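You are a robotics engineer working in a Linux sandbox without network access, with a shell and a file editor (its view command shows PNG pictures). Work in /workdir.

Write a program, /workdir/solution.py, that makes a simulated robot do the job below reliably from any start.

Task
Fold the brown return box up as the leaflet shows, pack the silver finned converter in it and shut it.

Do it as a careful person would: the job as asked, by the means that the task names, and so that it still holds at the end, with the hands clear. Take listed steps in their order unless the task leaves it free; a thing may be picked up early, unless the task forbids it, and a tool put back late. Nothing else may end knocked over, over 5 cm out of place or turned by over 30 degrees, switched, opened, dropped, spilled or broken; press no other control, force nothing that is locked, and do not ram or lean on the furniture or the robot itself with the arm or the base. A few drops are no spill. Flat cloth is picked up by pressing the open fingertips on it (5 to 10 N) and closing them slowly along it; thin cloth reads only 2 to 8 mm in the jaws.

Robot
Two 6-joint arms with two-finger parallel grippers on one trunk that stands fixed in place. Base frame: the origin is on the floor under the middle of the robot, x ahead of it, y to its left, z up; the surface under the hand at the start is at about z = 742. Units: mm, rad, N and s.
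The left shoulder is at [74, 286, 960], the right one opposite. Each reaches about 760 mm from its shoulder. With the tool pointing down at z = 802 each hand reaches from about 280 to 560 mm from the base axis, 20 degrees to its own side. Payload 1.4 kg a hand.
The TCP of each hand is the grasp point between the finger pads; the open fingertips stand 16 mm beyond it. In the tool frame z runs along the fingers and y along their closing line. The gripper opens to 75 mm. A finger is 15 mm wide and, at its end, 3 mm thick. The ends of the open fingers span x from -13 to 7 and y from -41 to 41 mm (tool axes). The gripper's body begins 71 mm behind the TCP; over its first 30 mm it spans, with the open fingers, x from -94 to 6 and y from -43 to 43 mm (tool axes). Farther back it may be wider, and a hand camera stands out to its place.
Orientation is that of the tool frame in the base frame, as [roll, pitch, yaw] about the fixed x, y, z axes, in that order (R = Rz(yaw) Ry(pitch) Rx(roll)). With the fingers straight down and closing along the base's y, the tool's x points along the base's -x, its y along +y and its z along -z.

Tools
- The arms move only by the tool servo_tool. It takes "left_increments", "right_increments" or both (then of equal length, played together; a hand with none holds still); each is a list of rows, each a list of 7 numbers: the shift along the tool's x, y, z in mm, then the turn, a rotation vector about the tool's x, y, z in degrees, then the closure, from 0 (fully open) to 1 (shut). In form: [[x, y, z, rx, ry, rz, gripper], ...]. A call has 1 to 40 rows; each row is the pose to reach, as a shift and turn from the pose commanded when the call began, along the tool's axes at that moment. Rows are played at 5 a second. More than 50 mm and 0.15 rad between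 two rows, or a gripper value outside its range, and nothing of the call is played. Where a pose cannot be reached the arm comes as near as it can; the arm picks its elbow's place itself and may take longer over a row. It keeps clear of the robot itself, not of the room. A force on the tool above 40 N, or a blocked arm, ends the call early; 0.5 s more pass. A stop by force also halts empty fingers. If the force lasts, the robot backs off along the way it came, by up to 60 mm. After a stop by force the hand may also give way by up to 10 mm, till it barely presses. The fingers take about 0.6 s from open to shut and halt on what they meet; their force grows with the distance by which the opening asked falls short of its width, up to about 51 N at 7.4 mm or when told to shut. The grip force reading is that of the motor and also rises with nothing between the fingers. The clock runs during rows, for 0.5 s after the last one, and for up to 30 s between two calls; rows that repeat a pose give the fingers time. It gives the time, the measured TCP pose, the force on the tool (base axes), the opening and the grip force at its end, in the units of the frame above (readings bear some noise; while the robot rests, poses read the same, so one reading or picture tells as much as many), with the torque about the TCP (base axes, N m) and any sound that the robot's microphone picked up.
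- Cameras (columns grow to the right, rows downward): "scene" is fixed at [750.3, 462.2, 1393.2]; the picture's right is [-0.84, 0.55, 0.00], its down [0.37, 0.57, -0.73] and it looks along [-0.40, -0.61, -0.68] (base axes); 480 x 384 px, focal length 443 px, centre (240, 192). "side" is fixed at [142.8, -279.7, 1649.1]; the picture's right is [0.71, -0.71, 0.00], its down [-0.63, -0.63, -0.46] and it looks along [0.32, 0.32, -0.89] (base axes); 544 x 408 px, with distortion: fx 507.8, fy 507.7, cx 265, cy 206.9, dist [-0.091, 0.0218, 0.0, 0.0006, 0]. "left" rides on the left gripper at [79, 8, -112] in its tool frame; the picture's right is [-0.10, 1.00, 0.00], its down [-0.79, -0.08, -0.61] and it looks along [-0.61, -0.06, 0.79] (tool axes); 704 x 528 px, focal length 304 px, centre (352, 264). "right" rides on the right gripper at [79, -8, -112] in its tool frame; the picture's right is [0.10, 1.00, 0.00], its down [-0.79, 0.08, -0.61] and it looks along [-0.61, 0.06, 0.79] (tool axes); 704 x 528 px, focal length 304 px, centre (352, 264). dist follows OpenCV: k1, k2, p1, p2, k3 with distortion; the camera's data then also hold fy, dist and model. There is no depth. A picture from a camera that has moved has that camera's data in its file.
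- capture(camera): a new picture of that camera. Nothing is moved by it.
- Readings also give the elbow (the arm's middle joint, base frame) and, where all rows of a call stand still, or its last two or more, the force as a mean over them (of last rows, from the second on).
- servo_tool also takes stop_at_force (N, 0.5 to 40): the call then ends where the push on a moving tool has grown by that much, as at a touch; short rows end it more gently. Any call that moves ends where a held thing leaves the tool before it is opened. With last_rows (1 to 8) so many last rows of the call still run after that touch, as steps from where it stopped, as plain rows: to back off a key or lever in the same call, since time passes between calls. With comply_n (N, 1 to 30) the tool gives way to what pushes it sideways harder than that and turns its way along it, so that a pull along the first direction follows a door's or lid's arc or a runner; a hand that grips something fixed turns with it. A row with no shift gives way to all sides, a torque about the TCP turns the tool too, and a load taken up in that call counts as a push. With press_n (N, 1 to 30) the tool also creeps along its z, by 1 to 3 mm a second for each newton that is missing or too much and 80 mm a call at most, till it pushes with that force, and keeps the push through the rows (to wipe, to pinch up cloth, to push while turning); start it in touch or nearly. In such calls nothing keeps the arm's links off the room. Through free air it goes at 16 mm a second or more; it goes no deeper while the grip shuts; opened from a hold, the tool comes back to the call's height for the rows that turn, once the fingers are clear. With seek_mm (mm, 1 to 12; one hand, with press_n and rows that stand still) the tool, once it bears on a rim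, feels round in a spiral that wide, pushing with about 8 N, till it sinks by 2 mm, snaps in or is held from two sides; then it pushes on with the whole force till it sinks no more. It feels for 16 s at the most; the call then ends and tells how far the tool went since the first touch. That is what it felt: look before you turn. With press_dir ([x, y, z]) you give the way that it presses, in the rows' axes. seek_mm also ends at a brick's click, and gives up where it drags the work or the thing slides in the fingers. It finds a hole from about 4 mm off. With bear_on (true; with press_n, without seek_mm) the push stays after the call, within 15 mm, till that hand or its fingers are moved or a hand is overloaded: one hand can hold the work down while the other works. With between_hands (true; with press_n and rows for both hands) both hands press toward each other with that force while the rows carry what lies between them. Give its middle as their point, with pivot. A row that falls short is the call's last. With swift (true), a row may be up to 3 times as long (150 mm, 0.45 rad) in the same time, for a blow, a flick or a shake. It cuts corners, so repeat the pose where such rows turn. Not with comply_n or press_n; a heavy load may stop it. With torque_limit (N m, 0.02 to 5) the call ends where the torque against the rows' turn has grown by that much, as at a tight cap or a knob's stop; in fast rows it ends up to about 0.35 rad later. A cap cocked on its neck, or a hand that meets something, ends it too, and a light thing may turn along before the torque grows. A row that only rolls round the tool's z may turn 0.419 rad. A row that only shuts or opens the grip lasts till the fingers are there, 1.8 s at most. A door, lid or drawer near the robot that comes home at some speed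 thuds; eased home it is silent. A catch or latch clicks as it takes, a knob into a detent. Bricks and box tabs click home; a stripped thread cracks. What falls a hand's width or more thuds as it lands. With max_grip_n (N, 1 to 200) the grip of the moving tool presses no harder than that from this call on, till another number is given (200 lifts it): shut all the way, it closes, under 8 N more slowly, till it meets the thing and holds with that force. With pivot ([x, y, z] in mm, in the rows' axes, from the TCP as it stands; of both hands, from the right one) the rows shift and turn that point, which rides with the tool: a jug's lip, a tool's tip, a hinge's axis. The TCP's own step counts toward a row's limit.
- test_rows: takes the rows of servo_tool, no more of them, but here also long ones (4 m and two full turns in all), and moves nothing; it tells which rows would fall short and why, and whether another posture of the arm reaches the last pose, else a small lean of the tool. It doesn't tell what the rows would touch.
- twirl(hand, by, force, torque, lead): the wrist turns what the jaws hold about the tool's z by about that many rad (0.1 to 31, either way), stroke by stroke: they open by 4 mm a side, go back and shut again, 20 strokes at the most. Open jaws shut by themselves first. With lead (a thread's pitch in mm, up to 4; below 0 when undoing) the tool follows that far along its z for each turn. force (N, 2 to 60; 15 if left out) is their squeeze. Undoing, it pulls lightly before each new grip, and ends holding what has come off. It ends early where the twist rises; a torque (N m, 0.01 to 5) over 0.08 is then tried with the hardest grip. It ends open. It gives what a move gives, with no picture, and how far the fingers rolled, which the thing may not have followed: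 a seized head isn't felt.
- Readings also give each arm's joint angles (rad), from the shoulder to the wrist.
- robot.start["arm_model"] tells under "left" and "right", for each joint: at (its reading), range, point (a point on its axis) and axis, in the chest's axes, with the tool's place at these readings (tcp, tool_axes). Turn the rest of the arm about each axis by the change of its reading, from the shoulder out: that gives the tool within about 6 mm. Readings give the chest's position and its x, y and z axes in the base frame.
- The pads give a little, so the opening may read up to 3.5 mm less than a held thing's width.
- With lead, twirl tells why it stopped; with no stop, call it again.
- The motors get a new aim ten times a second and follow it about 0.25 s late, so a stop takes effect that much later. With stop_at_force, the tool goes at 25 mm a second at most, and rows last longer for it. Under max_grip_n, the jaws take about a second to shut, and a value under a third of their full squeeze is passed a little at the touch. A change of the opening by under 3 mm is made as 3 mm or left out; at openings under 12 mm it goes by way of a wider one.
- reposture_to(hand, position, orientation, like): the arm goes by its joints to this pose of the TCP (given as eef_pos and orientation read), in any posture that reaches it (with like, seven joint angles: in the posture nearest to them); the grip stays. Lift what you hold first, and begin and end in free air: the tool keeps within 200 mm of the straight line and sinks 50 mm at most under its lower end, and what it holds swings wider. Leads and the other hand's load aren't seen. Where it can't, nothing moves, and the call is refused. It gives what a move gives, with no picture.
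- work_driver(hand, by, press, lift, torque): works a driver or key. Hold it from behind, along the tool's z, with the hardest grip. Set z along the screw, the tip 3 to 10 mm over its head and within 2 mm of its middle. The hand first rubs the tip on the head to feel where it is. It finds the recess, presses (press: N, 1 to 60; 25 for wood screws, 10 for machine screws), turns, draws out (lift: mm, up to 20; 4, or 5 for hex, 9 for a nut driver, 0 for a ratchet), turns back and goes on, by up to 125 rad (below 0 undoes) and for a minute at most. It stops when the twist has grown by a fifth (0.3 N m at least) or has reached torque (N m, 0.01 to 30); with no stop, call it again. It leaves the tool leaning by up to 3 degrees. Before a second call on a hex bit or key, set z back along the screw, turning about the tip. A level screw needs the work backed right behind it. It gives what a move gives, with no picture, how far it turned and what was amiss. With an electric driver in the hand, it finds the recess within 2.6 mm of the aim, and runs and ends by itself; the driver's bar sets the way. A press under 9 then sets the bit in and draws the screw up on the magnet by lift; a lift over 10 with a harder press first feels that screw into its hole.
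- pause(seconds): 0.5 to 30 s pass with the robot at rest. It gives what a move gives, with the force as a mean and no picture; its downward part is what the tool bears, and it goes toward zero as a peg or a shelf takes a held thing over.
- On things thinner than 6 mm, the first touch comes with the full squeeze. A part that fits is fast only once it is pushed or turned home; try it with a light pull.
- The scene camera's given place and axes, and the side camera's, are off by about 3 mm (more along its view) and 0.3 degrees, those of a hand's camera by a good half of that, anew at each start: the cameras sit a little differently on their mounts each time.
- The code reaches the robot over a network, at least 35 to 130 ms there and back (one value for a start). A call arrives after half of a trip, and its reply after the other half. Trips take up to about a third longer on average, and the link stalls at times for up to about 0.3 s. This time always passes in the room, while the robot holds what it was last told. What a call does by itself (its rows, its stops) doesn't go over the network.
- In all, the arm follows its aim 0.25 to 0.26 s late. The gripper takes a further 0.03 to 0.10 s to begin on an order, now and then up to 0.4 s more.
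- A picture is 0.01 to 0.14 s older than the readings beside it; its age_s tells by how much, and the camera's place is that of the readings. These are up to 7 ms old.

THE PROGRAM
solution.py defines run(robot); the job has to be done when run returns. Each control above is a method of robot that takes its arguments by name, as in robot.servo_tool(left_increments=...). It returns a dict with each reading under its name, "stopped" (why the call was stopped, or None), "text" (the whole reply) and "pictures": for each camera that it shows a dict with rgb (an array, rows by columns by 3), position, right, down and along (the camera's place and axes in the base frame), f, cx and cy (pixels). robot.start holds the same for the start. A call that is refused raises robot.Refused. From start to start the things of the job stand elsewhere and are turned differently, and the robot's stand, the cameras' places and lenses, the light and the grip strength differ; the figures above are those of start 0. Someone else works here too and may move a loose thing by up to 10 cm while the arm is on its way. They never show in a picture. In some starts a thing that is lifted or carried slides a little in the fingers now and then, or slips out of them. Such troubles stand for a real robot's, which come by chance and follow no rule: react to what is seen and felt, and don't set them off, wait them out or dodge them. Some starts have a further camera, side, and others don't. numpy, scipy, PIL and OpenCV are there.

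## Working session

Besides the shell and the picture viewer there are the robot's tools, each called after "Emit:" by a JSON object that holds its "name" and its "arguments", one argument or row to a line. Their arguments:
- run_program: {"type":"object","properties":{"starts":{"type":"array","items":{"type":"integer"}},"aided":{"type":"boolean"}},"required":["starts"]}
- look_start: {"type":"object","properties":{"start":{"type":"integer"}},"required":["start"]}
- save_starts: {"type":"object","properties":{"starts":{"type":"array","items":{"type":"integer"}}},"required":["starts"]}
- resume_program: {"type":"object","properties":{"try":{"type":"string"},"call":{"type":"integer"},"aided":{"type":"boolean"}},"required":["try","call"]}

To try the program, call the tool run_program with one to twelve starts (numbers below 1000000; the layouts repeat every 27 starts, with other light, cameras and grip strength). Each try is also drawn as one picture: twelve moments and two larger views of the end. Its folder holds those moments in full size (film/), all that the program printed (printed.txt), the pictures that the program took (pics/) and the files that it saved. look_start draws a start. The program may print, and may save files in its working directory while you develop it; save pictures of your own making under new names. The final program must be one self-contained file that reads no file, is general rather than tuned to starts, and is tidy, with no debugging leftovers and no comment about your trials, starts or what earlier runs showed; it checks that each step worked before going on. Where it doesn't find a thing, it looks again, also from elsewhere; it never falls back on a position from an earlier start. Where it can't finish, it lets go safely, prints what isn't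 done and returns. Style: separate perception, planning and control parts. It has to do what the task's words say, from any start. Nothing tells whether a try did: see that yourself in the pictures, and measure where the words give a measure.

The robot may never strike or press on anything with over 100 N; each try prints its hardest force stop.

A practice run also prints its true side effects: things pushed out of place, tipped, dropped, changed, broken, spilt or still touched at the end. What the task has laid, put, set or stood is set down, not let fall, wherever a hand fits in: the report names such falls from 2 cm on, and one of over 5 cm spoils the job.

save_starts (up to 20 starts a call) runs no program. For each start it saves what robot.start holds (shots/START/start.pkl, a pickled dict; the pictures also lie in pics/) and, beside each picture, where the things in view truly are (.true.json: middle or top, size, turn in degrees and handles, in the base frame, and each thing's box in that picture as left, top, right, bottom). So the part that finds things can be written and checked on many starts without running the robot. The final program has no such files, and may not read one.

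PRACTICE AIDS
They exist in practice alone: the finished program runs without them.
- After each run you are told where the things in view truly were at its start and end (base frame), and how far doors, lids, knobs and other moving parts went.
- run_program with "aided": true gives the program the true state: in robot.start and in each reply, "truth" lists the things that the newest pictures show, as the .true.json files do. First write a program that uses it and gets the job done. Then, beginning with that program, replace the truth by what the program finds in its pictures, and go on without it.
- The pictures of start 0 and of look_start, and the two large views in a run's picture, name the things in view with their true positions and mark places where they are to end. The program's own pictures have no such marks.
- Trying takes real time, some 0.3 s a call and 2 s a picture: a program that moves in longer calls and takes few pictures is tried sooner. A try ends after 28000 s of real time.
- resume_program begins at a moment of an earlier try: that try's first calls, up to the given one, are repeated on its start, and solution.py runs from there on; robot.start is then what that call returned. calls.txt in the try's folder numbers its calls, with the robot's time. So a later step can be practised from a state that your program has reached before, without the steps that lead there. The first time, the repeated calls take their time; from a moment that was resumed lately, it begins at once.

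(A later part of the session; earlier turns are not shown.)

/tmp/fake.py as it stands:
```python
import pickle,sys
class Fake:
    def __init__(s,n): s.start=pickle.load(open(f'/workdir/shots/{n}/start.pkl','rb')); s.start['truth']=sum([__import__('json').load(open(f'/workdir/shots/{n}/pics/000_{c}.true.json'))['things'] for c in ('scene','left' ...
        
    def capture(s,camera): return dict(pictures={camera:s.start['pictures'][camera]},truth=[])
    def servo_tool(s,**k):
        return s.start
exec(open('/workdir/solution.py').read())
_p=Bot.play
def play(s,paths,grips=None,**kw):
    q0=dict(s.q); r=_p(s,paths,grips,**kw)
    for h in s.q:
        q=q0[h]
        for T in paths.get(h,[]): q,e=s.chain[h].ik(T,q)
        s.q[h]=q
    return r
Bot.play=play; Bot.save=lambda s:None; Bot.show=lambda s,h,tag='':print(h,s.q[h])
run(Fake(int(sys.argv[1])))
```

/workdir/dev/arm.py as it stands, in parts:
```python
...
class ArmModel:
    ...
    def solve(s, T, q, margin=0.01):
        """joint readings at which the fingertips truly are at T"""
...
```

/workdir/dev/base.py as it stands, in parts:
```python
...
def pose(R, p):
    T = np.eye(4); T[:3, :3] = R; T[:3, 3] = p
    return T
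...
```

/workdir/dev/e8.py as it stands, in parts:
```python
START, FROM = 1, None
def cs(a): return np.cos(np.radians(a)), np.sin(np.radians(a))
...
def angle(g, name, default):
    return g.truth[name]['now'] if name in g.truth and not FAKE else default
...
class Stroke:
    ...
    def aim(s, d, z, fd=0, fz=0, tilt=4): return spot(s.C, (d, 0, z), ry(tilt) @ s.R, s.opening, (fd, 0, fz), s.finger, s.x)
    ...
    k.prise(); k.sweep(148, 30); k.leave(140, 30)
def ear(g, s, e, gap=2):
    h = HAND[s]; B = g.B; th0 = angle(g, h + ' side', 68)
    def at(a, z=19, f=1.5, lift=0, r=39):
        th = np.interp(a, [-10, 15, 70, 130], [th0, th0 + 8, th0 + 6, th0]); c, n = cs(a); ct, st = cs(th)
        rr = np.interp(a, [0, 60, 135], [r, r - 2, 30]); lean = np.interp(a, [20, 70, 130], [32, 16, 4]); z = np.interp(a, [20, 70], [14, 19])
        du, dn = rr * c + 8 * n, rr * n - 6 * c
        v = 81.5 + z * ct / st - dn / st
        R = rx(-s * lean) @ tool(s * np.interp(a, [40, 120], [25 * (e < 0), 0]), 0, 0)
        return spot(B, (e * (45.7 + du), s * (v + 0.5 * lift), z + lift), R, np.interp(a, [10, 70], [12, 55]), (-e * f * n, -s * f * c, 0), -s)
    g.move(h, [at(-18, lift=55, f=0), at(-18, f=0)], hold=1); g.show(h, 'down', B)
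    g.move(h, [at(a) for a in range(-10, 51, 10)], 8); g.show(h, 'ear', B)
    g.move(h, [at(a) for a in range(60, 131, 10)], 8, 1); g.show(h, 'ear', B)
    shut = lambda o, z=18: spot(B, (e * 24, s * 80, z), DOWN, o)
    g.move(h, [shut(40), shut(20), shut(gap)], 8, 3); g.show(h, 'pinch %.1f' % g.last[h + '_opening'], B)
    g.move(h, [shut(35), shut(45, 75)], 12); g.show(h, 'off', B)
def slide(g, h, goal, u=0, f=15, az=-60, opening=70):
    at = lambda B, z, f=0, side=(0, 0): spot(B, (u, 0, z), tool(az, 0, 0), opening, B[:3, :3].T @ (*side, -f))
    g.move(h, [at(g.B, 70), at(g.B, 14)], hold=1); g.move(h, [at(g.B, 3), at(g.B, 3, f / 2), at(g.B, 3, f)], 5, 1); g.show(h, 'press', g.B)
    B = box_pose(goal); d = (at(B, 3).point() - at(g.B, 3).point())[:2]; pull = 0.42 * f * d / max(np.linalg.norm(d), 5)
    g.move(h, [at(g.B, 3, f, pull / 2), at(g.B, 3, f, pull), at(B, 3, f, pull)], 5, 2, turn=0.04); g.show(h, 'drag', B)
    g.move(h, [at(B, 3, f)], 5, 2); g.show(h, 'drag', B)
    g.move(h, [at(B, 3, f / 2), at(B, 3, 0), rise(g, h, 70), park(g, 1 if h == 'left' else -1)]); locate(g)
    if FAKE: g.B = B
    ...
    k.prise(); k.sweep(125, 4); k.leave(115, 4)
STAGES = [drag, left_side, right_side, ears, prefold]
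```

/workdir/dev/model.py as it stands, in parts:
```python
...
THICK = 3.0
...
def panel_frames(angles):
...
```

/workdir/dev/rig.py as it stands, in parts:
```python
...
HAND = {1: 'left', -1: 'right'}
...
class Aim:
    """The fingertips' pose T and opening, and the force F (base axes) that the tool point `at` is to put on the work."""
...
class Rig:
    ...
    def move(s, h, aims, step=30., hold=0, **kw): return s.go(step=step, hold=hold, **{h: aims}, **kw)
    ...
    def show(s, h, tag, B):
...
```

```bash
cd /workdir/dev; cat kin.py arm.py track.py clear.py fake.py mk.sh mont.py; cat cal.py | cut -c1-300
```

```text
import numpy as np
from scipy.spatial.transform import Rotation as Rot

def rodrigues(k, a):
    K = np.array([[0, -k[2], k[1]], [k[2], 0, -k[0]], [-k[1], k[0], 0]])
    return np.eye(3) + np.sin(a) * K + (1 - np.cos(a)) * K @ K

def rotvec(R):
    w = np.array([R[2, 1] - R[1, 2], R[0, 2] - R[2, 0], R[1, 0] - R[0, 1]]) / 2
    s, c = np.linalg.norm(w), (np.trace(R) - 1) / 2
    if c < -0.9: return Rot.from_matrix(R).as_rotvec()
    return w if s < 1e-9 else w / s * np.arctan2(s, c)

class Chain:
    JOINTS = [0, 1, 3, 4, 5, 6]
    def __init__(s, start, h):
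        m = start['arm_model'][h]; J = s.JOINTS
        C = np.array(start['chest axes']).T; c = np.array(start['chest position'])
        s.at = np.array(m['at'])[J]
        s.lo, s.hi = np.array(m['range'])[J].T
        s.point = np.array(m['point'])[J] @ C.T + c
        ax = np.array(m['axis'])[J] @ C.T
        s.axis = ax / np.linalg.norm(ax, axis=1)[:, None]
        U, _, V = np.linalg.svd(C @ np.array(m['tool_axes']).T)
        s.tool = np.eye(4); s.tool[:3, :3] = U @ V; s.tool[:3, 3] = C @ np.array(m['tcp']) + c
    def frames(s, q):
        R, t = np.eye(3), np.zeros(3); P, A = [], []
        for p, k, a in zip(s.point, s.axis, q - s.at):
            P.append(R @ p + t); A.append(R @ k)
            Q = rodrigues(k, a)
            t = t + R @ (p - Q @ p); R = R @ Q
        T = np.eye(4); T[:3, :3] = R @ s.tool[:3, :3]; T[:3, 3] = R @ s.tool[:3, 3] + t
        return T, np.array(P), np.array(A)
    def fk(s, q): return s.frames(q)[0]
    def jac(s, q):
        T, P, A = s.frames(q)
        return T, np.vstack([np.cross(A, T[:3, 3] - P).T, A.T])
    def ik(s, T, q, margin=0.0, iters=40):
        q = np.array(q, float); W = np.array([1, 1, 1, 200, 200, 200.])
        for _ in range(iters):
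            M, J = s.jac(q)
            e = np.r_[T[:3, 3] - M[:3, 3], rotvec(T[:3, :3] @ M[:3, :3].T)] * W
            if np.linalg.norm(e) < 0.02: break
            J = J * W[:, None]
            d = np.linalg.solve(J.T @ J + 25 * np.eye(6), J.T @ e)
            q = np.clip(q + d / max(1, np.abs(d).max() / 0.4), s.lo + margin, s.hi - margin)
        return q, np.linalg.norm(e)
TABLE = 740.0
TIP = pose(np.eye(3), [0, 0, 16.0])
inv = np.linalg.inv
def mount(h):
    s = 1 if h == 'left' else -1
    U, _, V = np.linalg.svd(np.array([[-0.0978 * s, -0.7869, -0.6093], [0.9952, -0.0773 * s, -0.0596 * s], [0, -0.6123, 0.7906]]))
    return pose(U @ V, [79.05, 7.6 * s, -112.15])
def shift(p): return pose(np.eye(3), p)
def pose_gap(A, B):
    """small motion that takes B to A, in base axes"""
    return np.r_[A[:3, 3] - B[:3, 3], rotvec(A[:3, :3] @ B[:3, :3].T)]
DEG = np.pi / 180
class ArmModel:
    SIGMA = np.r_[[3 * DEG] * 6, [8, 8, 4], [0.7 * DEG] * 3, [1.5, 1.5, 3], [0.3 * DEG] * 3, [0.4 * DEG] * 6, [1.0] * 2]
    MID = np.array([.7, .7, 1.4, .8, 1.5, 0])
    def __init__(s, start, h):
        s.h = h; s.chain = Chain(start, h); s.x = np.zeros(len(s.SIGMA)); s.mount = mount(h)
        s.tip_in_camera = inv(s.mount) @ TIP
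    def camera(s, q, x=None):
        x = s.x if x is None else x
        T, P, _ = s.chain.frames(q + x[:6] + x[18:24] * (q - s.MID))
        T[:3, 3] += x[24] * (P[2] - P[1]) / 264 + x[25] * (P[3] - P[2]) / 252
        B = shift([400, 0, TABLE])
        return B @ twist(x[6:12]) @ inv(B) @ T @ s.mount @ twist(x[12:18])
    def tip(s, q): return s.camera(q) @ s.tip_in_camera
    def solve(s, T, q, margin=0.01):
        """joint readings at which the fingertips truly are at T"""
        q = np.array(q, float); W = np.array([1, 1, 1, 200, 200, 200.]); c = s.chain
        for _ in range(40):
            M = s.tip(q); e = pose_gap(T, M) * W
            if np.linalg.norm(e) < 0.03: break
            _, P, A = c.frames(q + s.x[:6])
            J = np.vstack([np.cross(A, M[:3, 3] - P).T, A.T]) * W[:, None]
            d = np.linalg.solve(J.T @ J + 25 * np.eye(6), J.T @ e)
            q = np.clip(q + d / max(1, np.abs(d).max() / 0.4), c.lo + margin, c.hi - margin)
        return q, np.linalg.norm(e)
    def joints_of_picture(s, p, q):
        return s.chain.ik(cam_pose(p) @ inv(s.mount), q, -0.1)[0]

def box_pose(b): return pose(rz(np.degrees(b[2])), [b[0], b[1], TABLE])

def calibrate(models, views, box, box_sigma=(30, 30, 0.2)):
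    """views: (hand, q, T box->camera, H)"""
    n = len(ArmModel.SIGMA); at = {'left': 0, 'right': n}
    sigma = np.r_[ArmModel.SIGMA, ArmModel.SIGMA, box_sigma]
    x0 = np.r_[np.zeros(2 * n), box]; x = np.r_[models['left'].x, models['right'].x, box]
    floor = np.diag(np.r_[[0.35] * 3, [0.06 * DEG] * 3] ** 2)
    whiten = [np.linalg.cholesky(inv(2 * inv(H) + floor)).T for _, _, _, H in views]
    def gap(x, v):
        h, q, T, _ = v
        E = inv(models[h].camera(q, x[at[h]:at[h] + n])) @ box_pose(x[-3:]) @ inv(T)
        return np.r_[E[:3, 3], rotvec(E[:3, :3])]
    for it in range(5):
        A = np.eye(len(x)); g = (x - x0) / sigma; chi = []
        for v, W in zip(views, whiten):
            r = W @ gap(x, v); cols = np.r_[at[v[0]]:at[v[0]] + n, 2 * n:2 * n + 3]
            J = np.array([(W @ gap(x + 1e-3 * sigma[i] * np.eye(len(x))[i], v) - r) / 1e-3 for i in cols]).T
            w = 1 / (1 + r @ r / 25) if it > 1 else 1.0
            A[np.ix_(cols, cols)] += w * J.T @ J; g[cols] += w * J.T @ r; chi.append(np.linalg.norm(r))
        x = x - sigma * np.linalg.solve(A, g)
    for h in at: models[h].x = x[at[h]:at[h] + n]
    return x[-3:], np.array(chi)

def fingertip_pixel(p, guess):
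    """Where the end of an open finger shows against a plain light background, or None."""
    x0, y0 = np.round(guess).astype(int) - [20, 12]
    patch = p['rgb'][y0:y0 + 26, x0:x0 + 40].astype('f4').mean(-1)
    patch = cv2.resize(patch, None, fx=4, fy=4, interpolation=cv2.INTER_CUBIC)
    dark, light = np.percentile(patch[72:], 8), np.median(patch[:40])
    if light < 1.6 * dark or patch[:16].min() < 0.7 * light: return None
    n, label, stats, _ = cv2.connectedComponentsWithStats((patch < (dark + light) / 2).astype(np.uint8))
    if n < 2: return None
    blob = label == 1 + stats[1:, 4].argmax(); width = blob.sum(1)
    top = np.argmax(width >= 10)
    if not 8 < top < 76 or not 22 < width[top + 16] < 52: return None
    col = np.nonzero(blob[top + 4:top + 20])[1].mean()
    return np.array([x0 + (col + 0.5) / 4 - 0.5, y0 + top / 4 - 0.5])

def tips_from_pictures(model, pictures, opening=74.8):
    """The fingertips' pose in the camera frame, from where the open fingers show."""
    ends = np.array([[6, -1, 16], [6, 1, 16]]) * [1, opening / 2 + 1.6, 1]
    C = apply(inv(model.mount), ends); bias = np.array([[-0.8, 0.7], [1.3, 0.7]]); p = pictures[0]
    seen = [[q for q in (fingertip_pixel(k, project(p, c)) for k in pictures) if q is not None] for c in C]
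    if not all(seen): return None
    pix = np.array([np.median(q, 0) for q in seen]) - bias
    t, r, _ = gauss_newton(lambda t: (project(p, C + t) - pix).ravel(), np.zeros(3), np.array([2., 2., 4.]), 0.5)
    return shift(t) @ inv(model.mount) @ TIP
from scipy.ndimage import map_coordinates
def cam_pose(p):
    U, _, V = np.linalg.svd(np.array([p['right'], p['down'], p['along']]).T)
    return pose(U @ V, p['position'])
def twist(x):
    return pose(Rot.from_rotvec(x[3:]).as_matrix(), x[:3])
def project(p, C):
    xy = C[..., :2] / np.maximum(C[..., 2:], 1.0)
    if p.get('dist') is not None:
        k1, k2, p1, p2, k3 = p['dist']; x, y = xy[..., 0], xy[..., 1]; r2 = np.minimum(x * x + y * y, 1.5)
        g = 1 + r2 * (k1 + r2 * (k2 + r2 * k3))
        xy = np.stack([x * g + 2 * p1 * x * y + p2 * (r2 + 2 * x * x), y * g + p1 * (r2 + 2 * y * y) + 2 * p2 * x * y], -1)
    return xy * [p['f'], p.get('fy', p['f'])] + [p['cx'] - 0.5, p['cy'] - 0.5]
SAMPLES = outline_samples()

def sample_points(angles, S=SAMPLES):
    F = np.array(list(panel_frames(angles).values()))[S[:, 0].astype(int)]
    P = np.einsum('nij,nj->ni', F[:, :3, :3], S[:, 1:4]) + F[:, :3, 3]
    return P, np.einsum('nij,nj->ni', F[:, :3, :3], S[:, 7:10])

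def render(p, T, angles, k=3):
    """mask of the box in the picture; T: box to camera"""
    h, w = p['rgb'].shape[:2]; mask = np.zeros((h * k, w * k), np.uint8)
    def pix(P):
        C = apply(T, P)
        if C[:, 2].min() < 15:
            out = []
            for a, b in zip(C, np.roll(C, -1, 0)):
                if a[2] >= 15: out.append(a)
                if (a[2] >= 15) != (b[2] >= 15): out.append(a + (b - a) * (15 - a[2]) / (b[2] - a[2]))
            if len(out) < 3: return None
            C = np.array(out)
        return np.round(((project(p, C) + 0.5) * k - 0.5) * 8).astype(np.int32)
    for name, F in panel_frames(angles).items():
        poly = np.array(PANELS[name][3], float)
        lo, hi = (apply(F, np.c_[poly, np.full(len(poly), z)]) for z in (0, THICK))
        faces = [lo, hi] + [np.array([lo[i - 1], lo[i], hi[i], hi[i - 1]]) for i in range(len(poly))]
        for f in faces:
            q = pix(f)
            if q is not None: cv2.fillPoly(mask, [q], 1, shift=3)
        if name == 'base':
            for slot in SLOTS:
                q = [pix(np.c_[slot, np.full(4, z)]) for z in (0, THICK)]
                if q[0] is None or q[1] is None: continue
                area, inter = cv2.intersectConvexConvex(q[0].astype('f4'), q[1].astype('f4'))
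                if area > 0: cv2.fillPoly(mask, [inter.reshape(-1, 2).round().astype(np.int32)], 0, shift=3)
    return mask

def lookup(img, xy, order=1):
    return map_coordinates(img, [xy[..., 1], xy[..., 0]], order=order, mode='nearest')

class View:
    def __init__(s, p):
        s.p = p; rgb = cv2.GaussianBlur(p['rgb'].astype('f4'), (0, 0), 0.7) + 2
        sm = cv2.GaussianBlur(rgb, (0, 0), 1.0)
        gr, br = sm[..., 1] / sm[..., 0], sm[..., 2] / sm[..., 0]
        card = (gr > 0.72) & (gr < 0.88) & (br > 0.48) & (br < 0.72) & (sm[..., 0] > 50)
        s.kg, s.kb = (np.median(gr[card]), np.median(br[card])) if card.sum() > 200 else (0.82, 0.62)
        s.d = (rgb[..., 1] - s.kg * rgb[..., 0]) + (rgb[..., 2] - s.kb * rgb[..., 0])
        s.card = (np.abs(gr - s.kg) < 0.07) & (np.abs(br - s.kb) < 0.12)
        s.mat = (gr > s.kg * 1.19) & (sm[..., 1] > sm[..., 2] * 1.02) & (sm[..., 1] > 55)
        s.lum = rgb.mean(-1)
    def edges(s, T, angles, reach):
        p = s.p; h, w = s.d.shape; k = 3
        mask = render(p, T, angles, k)
        P, tang = sample_points(angles); C = apply(T, P)
        xy = project(p, C); t = project(p, apply(T, P + tang)) - xy
        t /= np.linalg.norm(t, axis=1)[:, None] + 1e-9
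        n = np.c_[t[:, 1], -t[:, 0]]
        inside = lambda q: lookup(mask, (q + 0.5) * k - 0.5, 0) > 0
        n[inside(xy + 0.8 * n)] *= -1
        ok = (C[:, 2] > 20) & (xy > 6).all(1) & (xy < [w - 7, h - 7]).all(1)
        for a in (0.8, 2, 4): ok &= ~inside(xy + a * n)
        for a in (0.8, 2.5): ok &= inside(xy - a * n)
        idx = np.flatnonzero(ok); xy, n, t = xy[idx], n[idx], t[idx]
        st = np.arange(-reach - 8, reach + 8.1, 0.5)
        line = xy[:, None] + st[None, :, None] * n[:, None]
        D = sum(lookup(s.d, line + a * t[:, None]) for a in (-1.2, 0, 1.2)) / 3
        card, mat = lookup(s.card.astype('f4'), line), lookup(s.mat.astype('f4'), line)
        m = len(st); c = np.arange(16, m - 16)
        grad = D[:, c + 3] - D[:, c - 3]
        good = (np.maximum(card[:, c - 7], card[:, c - 15]) > 0.5) & (np.maximum(mat[:, c + 5], mat[:, c + 8]) > 0.5)
        score = grad * good * np.exp(-0.5 * (st[c] / (reach + 1e-3)) ** 2)
        j = score.argmax(1); r = np.arange(len(idx)); keep = score[r, j] > 8
        j = c[j]
        near = j[:, None] + np.arange(-4, 5); g = np.maximum(D[r[:, None], near + 1] - D[r[:, None], near - 1], 0) ** 2 + 1e-6
        off = (g * st[near]).sum(1) / g.sum(1) + 0.15
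        return idx[keep], (xy + off[:, None] * n)[keep], n[keep], len(idx)

def gauss_newton(fun, x, sigma, scale, x0=None, iters=4, eps=1e-3):
    x = np.array(x, float); x0 = np.zeros_like(x) if x0 is None else x0
    for _ in range(iters):
        r = fun(x); J = np.array([(fun(x + eps * sigma[i] * np.eye(len(x))[i]) - r) / eps for i in range(len(x))]).T
        w = 1 / (1 + (r / scale) ** 2) / scale ** 2
        H = J.T @ (J * w[:, None]) + np.eye(len(x))
        x = x - sigma * np.linalg.solve(H, J.T @ (w * r) + (x - x0) / sigma)
    return x, fun(x), H / np.outer(sigma, sigma)

def fit_view(v, T0, angles={}, reaches=(40, 25, 12, 6, 3, 3)):
    """T0: box to camera."""
    x = np.zeros(6); P, _ = sample_points(angles)
    for reach in reaches:
        idx, xy, n, total = v.edges(twist(x) @ T0, angles, reach)
        f = lambda x: ((project(v.p, apply(twist(x) @ T0, P[idx])) - xy) * n).sum(1)
        x, r, H = gauss_newton(f, x, np.array([12, 12, 12, .06, .06, .06]), max(reach / 4, 0.7))
    return twist(x) @ T0, dict(idx=idx, xy=xy, n=n, r=r, total=total, H=H)

def overlay(v, T, angles={}, fit=None, k=2):
    im = cv2.resize(v.p['rgb'][..., ::-1], None, fx=k, fy=k, interpolation=cv2.INTER_CUBIC)
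    for name, F in panel_frames(angles).items():
        for poly in [PANELS[name][3]] + (SLOTS if name == 'base' else []):
            C = apply(T @ F, np.c_[poly, np.full(len(poly), THICK)])
            if C[:, 2].min() > 10: cv2.polylines(im, [(((project(v.p, C) + .5) * k - .5) * 8).round().astype(np.int32)], True, (255, 80, 0), 1, cv2.LINE_AA, 3)
    if fit:
        for q in fit['xy']: cv2.circle(im, tuple(((q + .5) * k - .5).round().astype(int)), 1, (0, 0, 255), -1)
    return im
# offline clearance model
from scipy.spatial import cKDTree
def _box(x, y, d, step=6):
    g = [np.linspace(a, b, max(2, int(abs(b - a) / step) + 1)) for a, b in (x, y, d)]
    P = np.stack(np.meshgrid(*g, indexing='ij'), -1).reshape(-1, 3)
    on = sum((P[:, i] == g[i][0]) | (P[:, i] == g[i][-1]) for i in range(3)) > 0
    return P[on] * [1, 1, -1]
_F = []
for d in np.r_[0:30:3, 30:82:6]:
    x0 = np.interp(d, [0, 20, 40, 58, 66], [-6, -20, -40, -65, -94]); t = np.interp(d, [0, 20, 40, 60], [3, 6, 13, 27])
    for x in np.linspace(x0, 7, int((7 - x0) / 5) + 2):
        _F += [(x, 0, -d), (x, t, -d)]
_F = np.array(_F)
_BODY = np.vstack([_box((-90, 6), (-48, 48), (82, 107), 8), _box((66, 92), (-13, 13), (115, 141), 8), _box((-14, 66), (-4, 4), (129, 137), 8)] +
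                  [[(-44 + 31 * np.cos(a), 31 * np.sin(a), -d) for a in np.arange(0, 6.28, .4)] for d in range(107, 200, 10)])
def hand_points(opening):
    f = _F + [0, opening / 2, 0]
    return np.vstack([f, f * [1, -1, 1], _BODY])
def arm_points(m, q):
    _, P, _ = m.chain.frames(q + m.x[:6]); P = P + m.x[6:9]
    seg = lambda a, b: [a + (b - a) * t for t in np.linspace(0, 1, 8)]
    return np.array(seg(P[2], P[3]) + seg(P[3], P[4]) + seg(P[4], P[5]))
def panel_gap(P, B, angles, skip=()):
    best = (1e9, '')
    for name, F in panel_frames(angles).items():
        if name in skip: continue
        L = apply(inv(B @ F), P); poly = np.array(PANELS[name][3]); lo, hi = np.r_[poly.min(0), 0], np.r_[poly.max(0), 3]
        d = np.linalg.norm(np.maximum(np.maximum(lo - L, L - hi), 0), axis=1).min()
        best = min(best, (d, name))
    return best
def clearance(rig, Q):
    n = len(next(iter(Q.values()))); worst = dict(hands=1e9, shelf=1e9, table=1e9, joint=1e9)
    for k in range(n):
        H, A = {}, {}
        for h in HANDS:
            q, a = (Q[h][k][0], Q[h][k][2]) if h in Q else (rig.qd[h], rig.now[h])
            L = hand_points(a.opening); H[h] = apply(rig.model[h].tip(q), L); A[h] = arm_points(rig.model[h], q)
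            worst['table'] = min(worst['table'], H[h][L[:, 2] < -30, 2].min() - 740)
            S = H[h]; worst['shelf'] = min(worst['shelf'], np.hypot(np.maximum(S[:, 0] - 165, 0), np.maximum(S[:, 2] - 855, 0)).min())
            if h in Q:
                c = rig.model[h].chain; worst['joint'] = min(worst['joint'], np.degrees(np.minimum(Q[h][k][1] - c.lo, c.hi - Q[h][k][1]).min()))
        tl, tr = cKDTree(H['left']), cKDTree(H['right'])
        d = min(tl.query(H['right'])[0].min(), tl.query(A['right'])[0].min() - 40, tr.query(A['left'])[0].min() - 40, cKDTree(A['left']).query(A['right'])[0].min() - 70)
        worst['hands'] = min(worst['hands'], d)
    bad = {k: round(v) for k, v in worst.items() if v < dict(hands=15, shelf=15, table=8, joint=3)[k]}
    if bad: print('   !! call', rig.calls + 1, bad)
import sys,pickle,numpy as np
src=open('/workdir/solution.py').read(); G={}; exec(src,G); exec(open('/workdir/dev/clear.py').read(),G); G['CHECK']=G['clearance']; G['FROM']=None; G['FAKE']=True
from scipy.spatial.transform import Rotation as Rot
class R:
    class Refused(Exception): pass
    def __init__(s,n):
        s.start=pickle.load(open(f'/workdir/shots/{n}/start.pkl','rb')); s.cur={k:v for k,v in s.start.items() if k not in('truth','arm_model')}
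        s.cur['text']='time_s'; s.cur['stopped']=None
        s.ch={h:G['Chain'](s.start,h) for h in('left','right')}
    def servo_tool(s,**k):
        s.cur=dict(s.cur)
        for h in('left','right'):
            rows=k.get(h+'_increments')
            if not rows: continue
            assert len(rows)<=40
            T0=G['read_pose'](s.cur,h); q=np.array(s.cur[h+'_joint angles'])[G['Chain'].JOINTS]; prev=np.eye(4)
            for r in rows:
                D=G['pose'](Rot.from_rotvec(np.radians(r[3:6])).as_matrix(),r[:3]); T=T0@D
                d=np.linalg.inv(prev)@D; prev=D
                assert np.linalg.norm(d[:3,3])<50 and np.linalg.norm(G['rotvec'](d[:3,:3]))<0.15,('row too long',d)
                q,e=s.ch[h].ik(T,q,0)
            s.cur[h+'_eef_pos']=T[:3,3]; s.cur[h+'_orientation']=Rot.from_matrix(T[:3,:3]).as_euler('xyz'); s.cur[h+'_joint angles']=np.insert(q,2,0)
            n=len(rows); s.cur[h+'_opening']=75*(1-rows[-1][6])
        s.cur['time_s']+=n*.2+.5
        return s.cur
    def pause(s,seconds): return s.cur
    def capture(s,camera): return dict(pictures=s.start['pictures'])
import os; os.chdir('/tmp')
G['run'](R(int(sys.argv[1])))

#!/bin/bash
cd /workdir; cat dev/kin.py dev/base.py dev/model.py dev/track.py dev/arm.py dev/rig.py $(for f in "$@"; do echo dev/$f.py; done) > solution.py
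import sys,cv2,numpy as np,glob
# usage: mont.py out cols scale files...
out,cols,sc=sys.argv[1],int(sys.argv[2]),float(sys.argv[3])
ims=[]
for f in sys.argv[4:]:
    im=cv2.imread(f); im=cv2.resize(im,None,fx=sc,fy=sc,interpolation=cv2.INTER_AREA if sc<1 else cv2.INTER_CUBIC)
    cv2.putText(im,f.split('/')[-1][:-4],(4,16),0,0.55,(0,255,255),1,cv2.LINE_AA); ims.append(im)
H=max(i.shape[0] for i in ims);W=max(i.shape[1] for i in ims)
ims=[cv2.copyMakeBorder(i,0,H-i.shape[0],0,W-i.shape[1],0) for i in ims]
while len(ims)%cols: ims.append(np.zeros_like(ims[0]))
cv2.imwrite(out,np.vstack([np.hstack(ims[i:i+cols]) for i in range(0,len(ims),cols)]))
CAL = {}
CAL[0] = dict(box=[394.06895128391506, -33.42204704904211, -0.0545591735280421],left=([-0.010058437841455109, 0.01227595773110386, 0.008166070690761015, 0.051934978058709204, -0.008458310764705714, 0.036487731495458545, 15.488536749862392, -1.2731664024612783, 0.8189796489918149, 0.00015231318167376
CAL[1] = dict(box=[385.8196173762219, 92.3787388409125, 0.2195942159488589],left=([-0.012242351660151224, 0.009072931939825871, 0.00034298712592578933, -0.043087328078743554, -0.03317178938975674, 0.007073698762509904, -5.866608315108445, 1.2794864604759582, 2.054354820016234, -0.003783222705763398,
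CAL[15] = dict(box=[405.11454922249516, 108.64836629885356, -0.11929136425603114],left=([-0.019869822047070478, 0.015585213440012667, 0.0025039861077182967, 0.038578530997683734, -0.030960377338119165, 0.005816577798688954, 12.717814470621246, -1.4103130663217955, 1.7182521534251005, -0.000710014353

CAL[1]['left'][1][0][3], CAL[1]['left'][1][1][3], CAL[1]['left'][1][2][3] = 1.7625, -14.236, 147.954
```

View /workdir/start0/pics/000_scene.png

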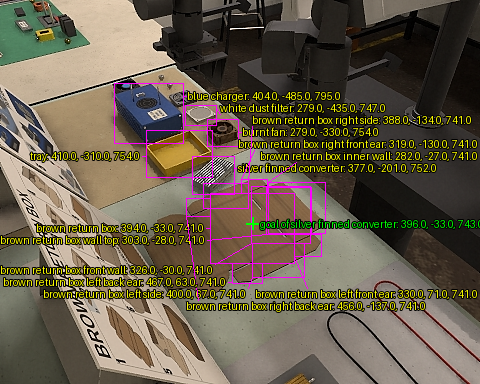

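```bash
cd /workdir; ls v | head -100; cat shots/1/pics/000_scene.true.json | python3 -c "
import json,sys
d=json.load(sys.stdin)
for t in (d if isinstance(d,list) else d.get('things',d)): print(t)
"; cat runs/021_start1/printed.txt | head -80
```

```text
a.png
b.png
scene0.png
scene1.png
scene2.png
{'name': 'brown return box', 'centre': [386.0, 92.0, 741.0], 'size': [163.0, 98.0, 3.0], 'yaw': -77.0, 'tilt': 0, 'foot_top_z': [740.0, 743.0], 'box': [204, 206, 252, 252]}
{'name': 'silver finned converter', 'centre': [328.0, -132.0, 752.0], 'size': [102.0, 50.0, 24.0], 'yaw': 17.0, 'tilt': 0, 'foot_top_z': [740.0, 764.0], 'box': [286, 186, 297, 202]}
{'name': 'brown return box inside', 'top': [387.0, 93.0, 743.0], 'size': [136.0, 61.0], 'yaw': -77.0}
{'name': 'brown return box left side', 'centre': [364.0, 191.0, 741.0], 'moves': 'turns', 'axis': [0.98, 0.22, 0.0], 'pivot': [368.0, 172.0, 741.0], 'now': 0.0, 'shut_open': [90.0, 0.0], 'box': [199, 243, 232, 261]}
{'name': 'brown return box left front ear', 'centre': [296.0, 175.0, 741.0], 'handles': [[281.0, 164.0, 741.0]], 'moves': 'turns', 'axis': [-0.22, 0.98, 0.0], 'pivot': [319.0, 181.0, 741.0], 'now': -0.0, 'shut_open': [90.0, 0.0], 'box': [228, 252, 246, 264]}
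{'name': 'brown return box right front ear', 'centre': [340.0, -21.0, 741.0], 'handles': [[322.0, -20.0, 741.0]], 'moves': 'turns', 'axis': [-0.22, 0.98, 0.0], 'pivot': [363.0, -16.0, 741.0], 'now': -0.0, 'shut_open': [90.0, 0.0]}
{'name': 'brown return box left back ear', 'centre': [430.0, 205.0, 741.0], 'handles': [[447.0, 201.0, 741.0]], 'moves': 'turns', 'axis': [0.22, -0.98, 0.0], 'pivot': [408.0, 201.0, 741.0], 'now': 0.0, 'shut_open': [90.0, 0.0], 'box': [188, 239, 204, 251]}
{'name': 'brown return box front wall', 'centre': [319.0, 77.0, 741.0], 'moves': 'turns', 'axis': [-0.22, 0.98, 0.0], 'pivot': [338.0, 82.0, 741.0], 'now': -0.0, 'shut_open': [90.0, 0.0], 'box': [233, 214, 260, 256]}
{'name': 'brown return box wall top', 'centre': [297.0, 73.0, 741.0], 'moves': 'turns', 'axis': [-0.22, 0.98, 0.0], 'pivot': [301.0, 73.0, 741.0], 'now': -0.0, 'shut_open': [90.0, 0.0], 'box': [245, 225, 260, 256]}
{'name': 'brown return box back wall', 'centre': [452.0, 107.0, 741.0], 'moves': 'turns', 'axis': [0.22, -0.98, 0.0], 'pivot': [434.0, 103.0, 741.0], 'now': 0.0, 'shut_open': [90.0, 0.0], 'box': [192, 204, 224, 242]}
{'name': 'brown return box inner wall', 'centre': [276.0, 68.0, 741.0], 'handles': [[266.0, 66.0, 741.0]], 'moves': 'turns', 'axis': [-0.22, 0.98, 0.0], 'pivot': [294.0, 72.0, 741.0], 'now': 0.0, 'shut_open': [90.0, 0.0], 'box': [247, 228, 264, 259]}
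{'name': 'brown return box right side', 'centre': [408.0, -6.0, 741.0], 'moves': 'turns', 'axis': [-0.98, -0.22, 0.0], 'pivot': [404.0, 13.0, 741.0], 'now': 0.0, 'shut_open': [90.0, 0.0], 'box': [225, 198, 254, 214]}
{'name': 'brown return box left lid wing', 'centre': [497.0, 209.0, 741.0], 'handles': [[503.0, 220.0, 741.0]], 'moves': 'turns', 'axis': [0.98, 0.22, 0.0], 'pivot': [497.0, 196.0, 741.0], 'now': 0.0, 'shut_open': [90.0, 0.0], 'box': [169, 230, 191, 241]}
{'name': 'brown return box lid', 'centre': [514.0, 121.0, 741.0], 'moves': 'turns', 'axis': [0.22, -0.98, 0.0], 'pivot': [471.0, 111.0, 741.0], 'now': 0.0, 'shut_open': [90.0, 0.0], 'box': [168, 196, 210, 238]}
{'name': 'burnt fan', 'centre': [279.0, -280.0, 754.0], 'size': [69.0, 60.0, 25.0], 'yaw': -96.0, 'tilt': 0, 'foot_top_z': [742.0, 767.0], 'box': [302, 161, 326, 183]}
{'name': 'tray', 'centre': [410.0, -260.0, 754.0], 'size': [104.0, 120.0, 24.0], 'yaw': -90.0, 'tilt': 0, 'foot_top_z': [742.0, 766.0], 'box': [261, 145, 302, 175]}
press l 0.3 0.2 3.6 F -0.0 0.1 -14.1 || 386 92 13 0
drag l -0.6 0.1 4.2 F -6.1 0.1 -16.2 || 365 90 6 0
drag l -0.3 -1.0 3.8 F 0.3 0.3 -15.6 || 
== drag call 8 t=15
hold r -4.4 -44.4 2.9 F 0.3 0.6 -22.7 || 
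push l -0.6 116.4 -0.1 F 0.2 -13.3 -3.3 || 
lift l 0.2 109.7 21.4 F 0.1 -11.9 -1.1 |ls=35| 365 89 6 0
seat l 0.9 125.4 0.9 F 0.0 -0.8 -2.2 |ls=12| 
top l -1.1 61.4 20.6 F 0.0 -3.7 -4.9 |ls=135 lfe=-2 lbe=-2| 
off l -2.6 102.2 70.0 F 0.1 0.7 2.5 |ls=70| 
== left_side call 20 t=46
hold l -3.6 45.3 1.7 F 0.1 -0.6 -22.2 || 366 89 6 0
push r 0.7 -116.4 1.2 F 0.1 13.6 -3.7 || 
lift r 1.3 -113.5 15.5 F -0.3 12.2 1.0 |rs=23| 366 90 6 0
seat r -1.7 -127.3 2.2 F 0.4 1.6 -3.9 |rs=6| 
top r -1.0 -60.7 23.2 F -0.0 2.8 -4.3 |rs=134| 
off r -1.0 -101.7 70.3 F -0.0 -0.3 1.1 |rs=69| 
== right_side call 30 t=72
down r -78.7 -108.4 16.7 F 0.1 2.8 -3.0 || 
ear r -78.5 -63.4 18.5 F 1.3 1.9 -1.0 |rs=93 rfe=35| 
ear r -73.6 -84.5 20.2 F 5.7 1.6 -1.8 |rs=94 wt=1| 368 90 7 0
pinch 2.2 r -58.5 -93.6 23.5 F 4.1 1.2 -1.9 |rs=89 rfe=17| 371 91 9 0
off r -22.9 -83.3 70.8 F -0.1 0.4 0.8 |rs=69| 
down r 77.9 -109.4 16.3 F -0.1 0.2 -0.1 || 
ear r 75.4 -57.8 21.6 F -1.2 0.2 -0.4 |rs=85 rbe=59| 
ear r 25.7 -65.0 14.2 F -0.3 -0.5 0.0 |rs=66 rbe=156| 
pinch 6.7 r 25.6 -77.0 20.0 F 0.0 -0.5 -0.5 |rs=89 rbe=172| 371 90 9 0
off r 22.8 -81.7 69.3 F 0.1 -0.2 2.3 |rs=60 rbe=98| 
hold r -0.2 -46.3 3.6 F 0.5 1.2 -16.9 || 
down l -76.5 108.3 14.2 F -0.4 -3.8 -4.2 || 
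ear l -75.4 62.4 17.4 F 0.7 -2.7 -3.3 |ls=94 lfe=41| 373 90 8 0
ear l -59.6 76.0 20.2 F 3.6 -0.9 -2.2 |lfe=44| 383 86 4 0
pinch 2.2 l -51.8 89.9 21.6 F 3.1 -0.4 -1.9 |ls=80 lfe=34| 385 86 2 0
off l -25.1 81.7 70.7 F 0.3 0.0 1.9 |ls=70 lfe=22| 
down l 82.1 106.8 16.8 F -0.1 -0.9 -1.2 || 
ear l 81.5 65.2 19.5 F -1.6 -2.8 -2.8 |ls=96 lbe=12| 386 85 1 0
ear l 39.1 74.4 17.3 F -2.2 -1.8 -1.5 |lbe=6| 383 85 3 0
pinch 1.4 l 32.2 84.4 19.0 F -1.2 -1.3 -0.9 |ls=84| 
off l 23.1 83.4 73.4 F 0.0 -0.6 0.4 |ls=70| 
== ears call 56 t=141
hold r -46.7 -59.6 2.4 F 0.3 1.0 -25.3 || 383 86 3 0
push l 29.6 28.9 79.5 F -1.8 1.4 2.5 || 
lift l 21.5 34.2 95.0 F -0.8 1.0 0.8 || 
seat l -141.9 54.3 0.2 F 0.5 -0.5 -2.5 || 
top l -41.7 51.9 35.3 F -0.1 0.0 0.2 || 391 82 -3 0
off l -110.2 53.9 71.3 F -0.2 1.4 2.7 || 
== prefold call 66 t=167
```

```bash
cd /workdir; ls runs/021_start1 runs/021_start1/film runs/019_start1 pics | head -80; ls runs/003_start0/pics runs/004_start0/pics | head -60
```

```text
pics:

runs/019_start1:
calls.txt
film
film.png
log.pkl
pics
printed.txt
solution.py
state_drag.pkl
state_left_side.pkl
state_right_side.pkl

runs/021_start1:
calls.txt
film
film.png
log.pkl
pics
printed.txt
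solution.py
state_drag.pkl
state_ears.pkl
state_left_side.pkl
state_prefold.pkl
state_right_side.pkl

runs/021_start1/film:
00_0s.png
01_8s.png
02_23s.png
03_46s.png
04_61s.png
05_77s.png
06_90s.png
07_102s.png
08_115s.png
09_135s.png
10_152s.png
11_167s.png
runs/003_start0/pics:
000_left.json
000_left.png
000_right.json
000_right.png
000_scene.json
000_scene.png
000_side.json
000_side.png
002_scene.json
002_scene.png
003_side.json
003_side.png
005_left.json
005_left.png
007_left.json
007_left.png
009_left.json
009_left.png
012_left.json
012_left.png
014_left.json
014_left.png
016_left.json
016_left.png
020_right.json
020_right.png
022_right.json
022_right.png
024_right.json
024_right.png

runs/004_start0/pics:
000_left.json
000_left.png
000_right.json
000_right.png
000_scene.json
000_scene.png
000_side.json
000_side.png
003_left.json
003_left.png
006_left.json
006_left.png
008_left.json
008_left.png
010_left.json
010_left.png
012_left.json
012_left.png
015_left.json
015_left.png
017_left.json
017_left.png
019_left.json
019_left.png
022_left.json
022_left.png
025_left.json
```

```bash
cd /workdir; python3 dev/mont.py v/a.png 3 0.7 runs/004_start0/pics/0{03,06,08,10,12,15}_left.png; python3 dev/mont.py v/b.png 3 1 runs/021_start1/film/0[3-9]*.png runs/021_start1/film/1*.png
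```

```text
(no output)
```

View /workdir/v/a.png

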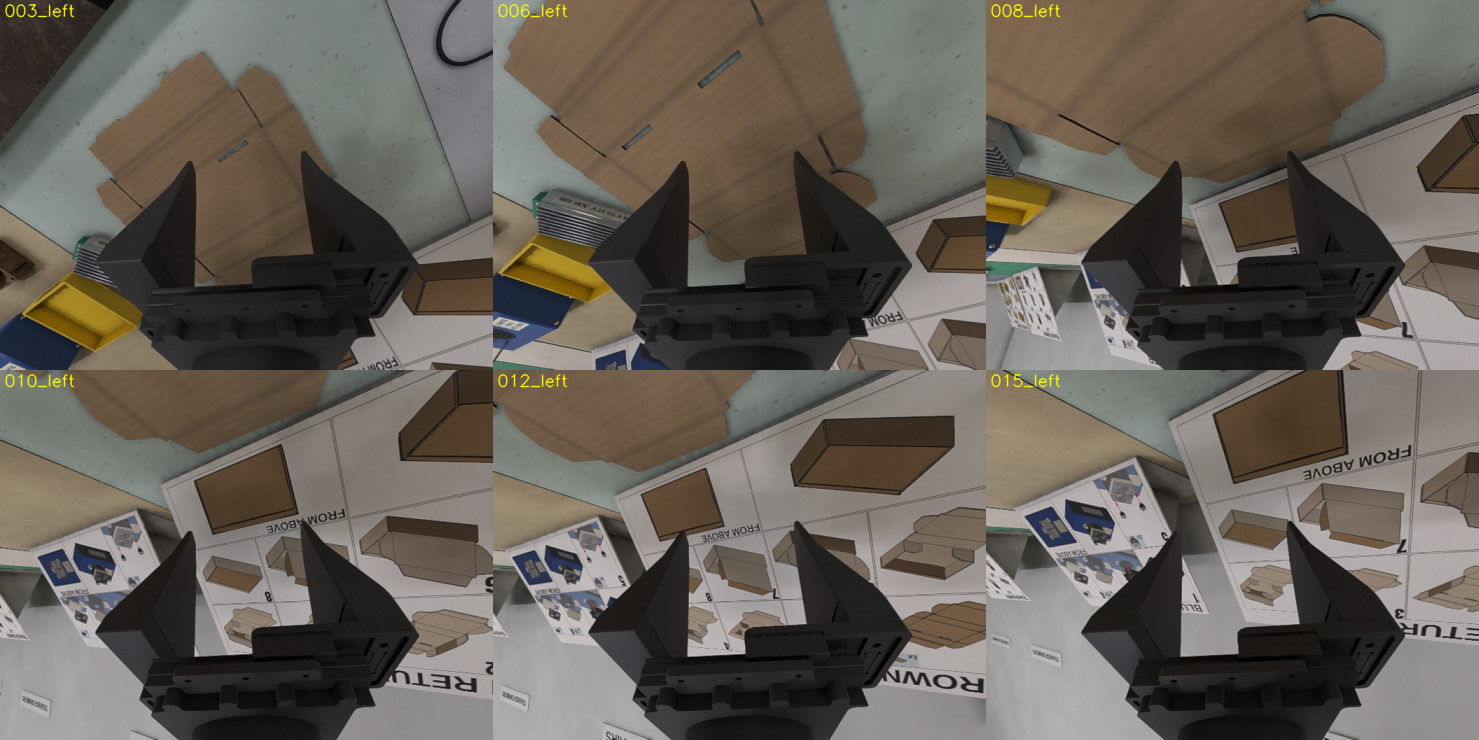

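View /workdir/v/b.png

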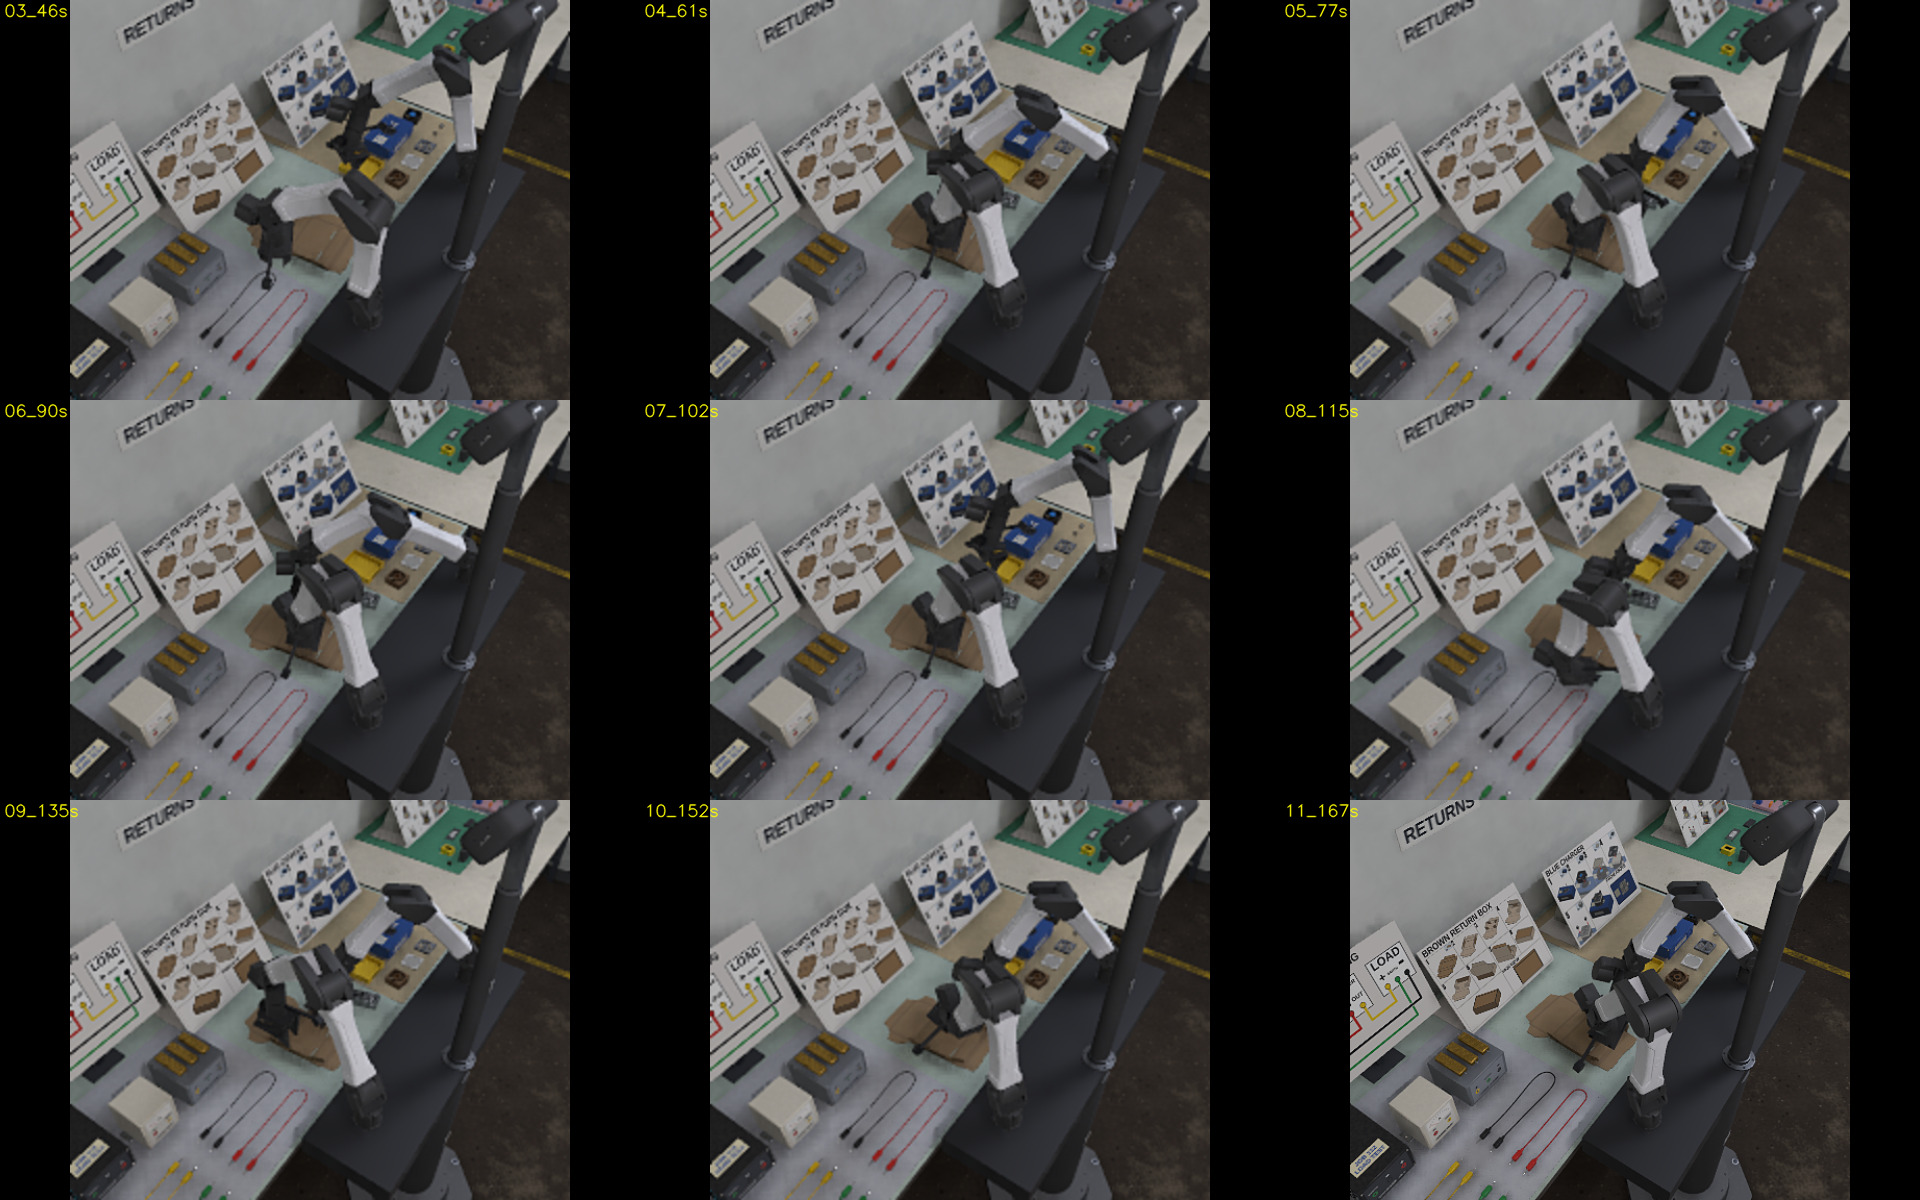

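```bash
cd /workdir
python3 - <<'EOF'
s=open('dev/e8.py').read()
i=s.index('def ear(g'); j=s.index('def slide(')
new='''def feasible(g, h, aim):
    return g.model[h].solve(aim.T, g.qd[h], 0.06)[1] < 0.5
def in_panel(B, name, angles, p, z, x, opening):
    """Fingers astride a panel: tips at its point p, pointing along z (flat blank's axes)."""
    z, x = np.array(z, float), np.array(x, float)
    return Aim(B @ panel_frames(angles)[name] @ pose(np.array([x, np.cross(z, x), z]).T, [*p, THICK / 2]), opening)
def ear(g, s, e, h=None, top=160):
    h = h or HAND[s]; wall = HAND[s] + ' side'; name = HAND[s] + (' front ear' if e < 0 else ' back ear'); th0 = angle(g, wall, 68)
    def at(a, th, opening, up=0, flip=1):
        return in_panel(g.B, name, {wall: th, name: a}, (e * 79, s * (81.5 + 17 + up)), (0, -s, 0), (-e * flip, 0, 0), opening)
    best = None
    for flip in (1, -1):
        ok = []; q = g.qd[h]
        for a in range(0, top + 1, 5):
            q, err = g.model[h].solve(at(a, 80, 0, 0, flip).T, q, 0.06)
            if err < 0.5: ok.append(a)
        if ok and (best is None or len(ok) > len(best[1])): best = flip, ok
    flip, ok = best; a0, a1 = ok[0] + 5 * (ok[0] > 0), ok[-1]; print('ear', name, flip, a0, a1)
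    first = lambda up: Aim(pose(at(a0, 80, 0, 0, flip).T[:3, :3], at(0, th0, 0, up).T[:3, 3]), 36)
    g.move(h, [first(55), first(2)], hold=1); g.show(h, 'down', g.B)
    g.move(h, [at(a0, 78, 14, 0, flip), at(a0, 80, 0, 0, flip)], 8, 2); g.show(h, 'pinch %.1f' % g.last[h + '_opening'], g.B)
    g.move(h, [at(a, 80, 0, 0, flip) for a in range(a0, a1 + 1, 5)], 8, 2); g.show(h, 'turned', g.B)
    g.move(h, [at(a, 80, 0, 0, flip) for a in range(a1, 99, -7)] + [at(95, 76, 20, 0, flip)] * 3 + [at(95, 76, 24, 55, flip)], 12); g.show(h, 'off', g.B)
'''
s=s[:i]+new+s[j:]
s=s.replace("START, FROM = 1, None","START, FROM = 1, ('021_start1', 'right_side')").replace("STAGES = [drag, left_side, right_side, ears, prefold]","STAGES = [drag, left_side, right_side, ears]")
open('dev/e9.py','w').write(s)
EOF
dev/mk.sh cal e9 main; python3 dev/fake.py 1 2>&1 | grep -E '!!|==|Error|^ear'
```

```text
== drag call 8 t=14
== left_side call 20 t=45
== right_side call 30 t=69
ear right front ear 1 15 160
   !! call 33 {'hands': 0}
   !! call 34 {'hands': 1}
ear right back ear 1 0 160
   !! call 37 {'hands': 0}
   !! call 38 {'hands': 1}
ear left front ear 1 40 160
   !! call 45 {'hands': 0}
   !! call 46 {'hands': 1}
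ear left back ear 1 0 140
   !! call 49 {'hands': 0}
   !! call 50 {'hands': 1}
== ears call 52 t=155
```

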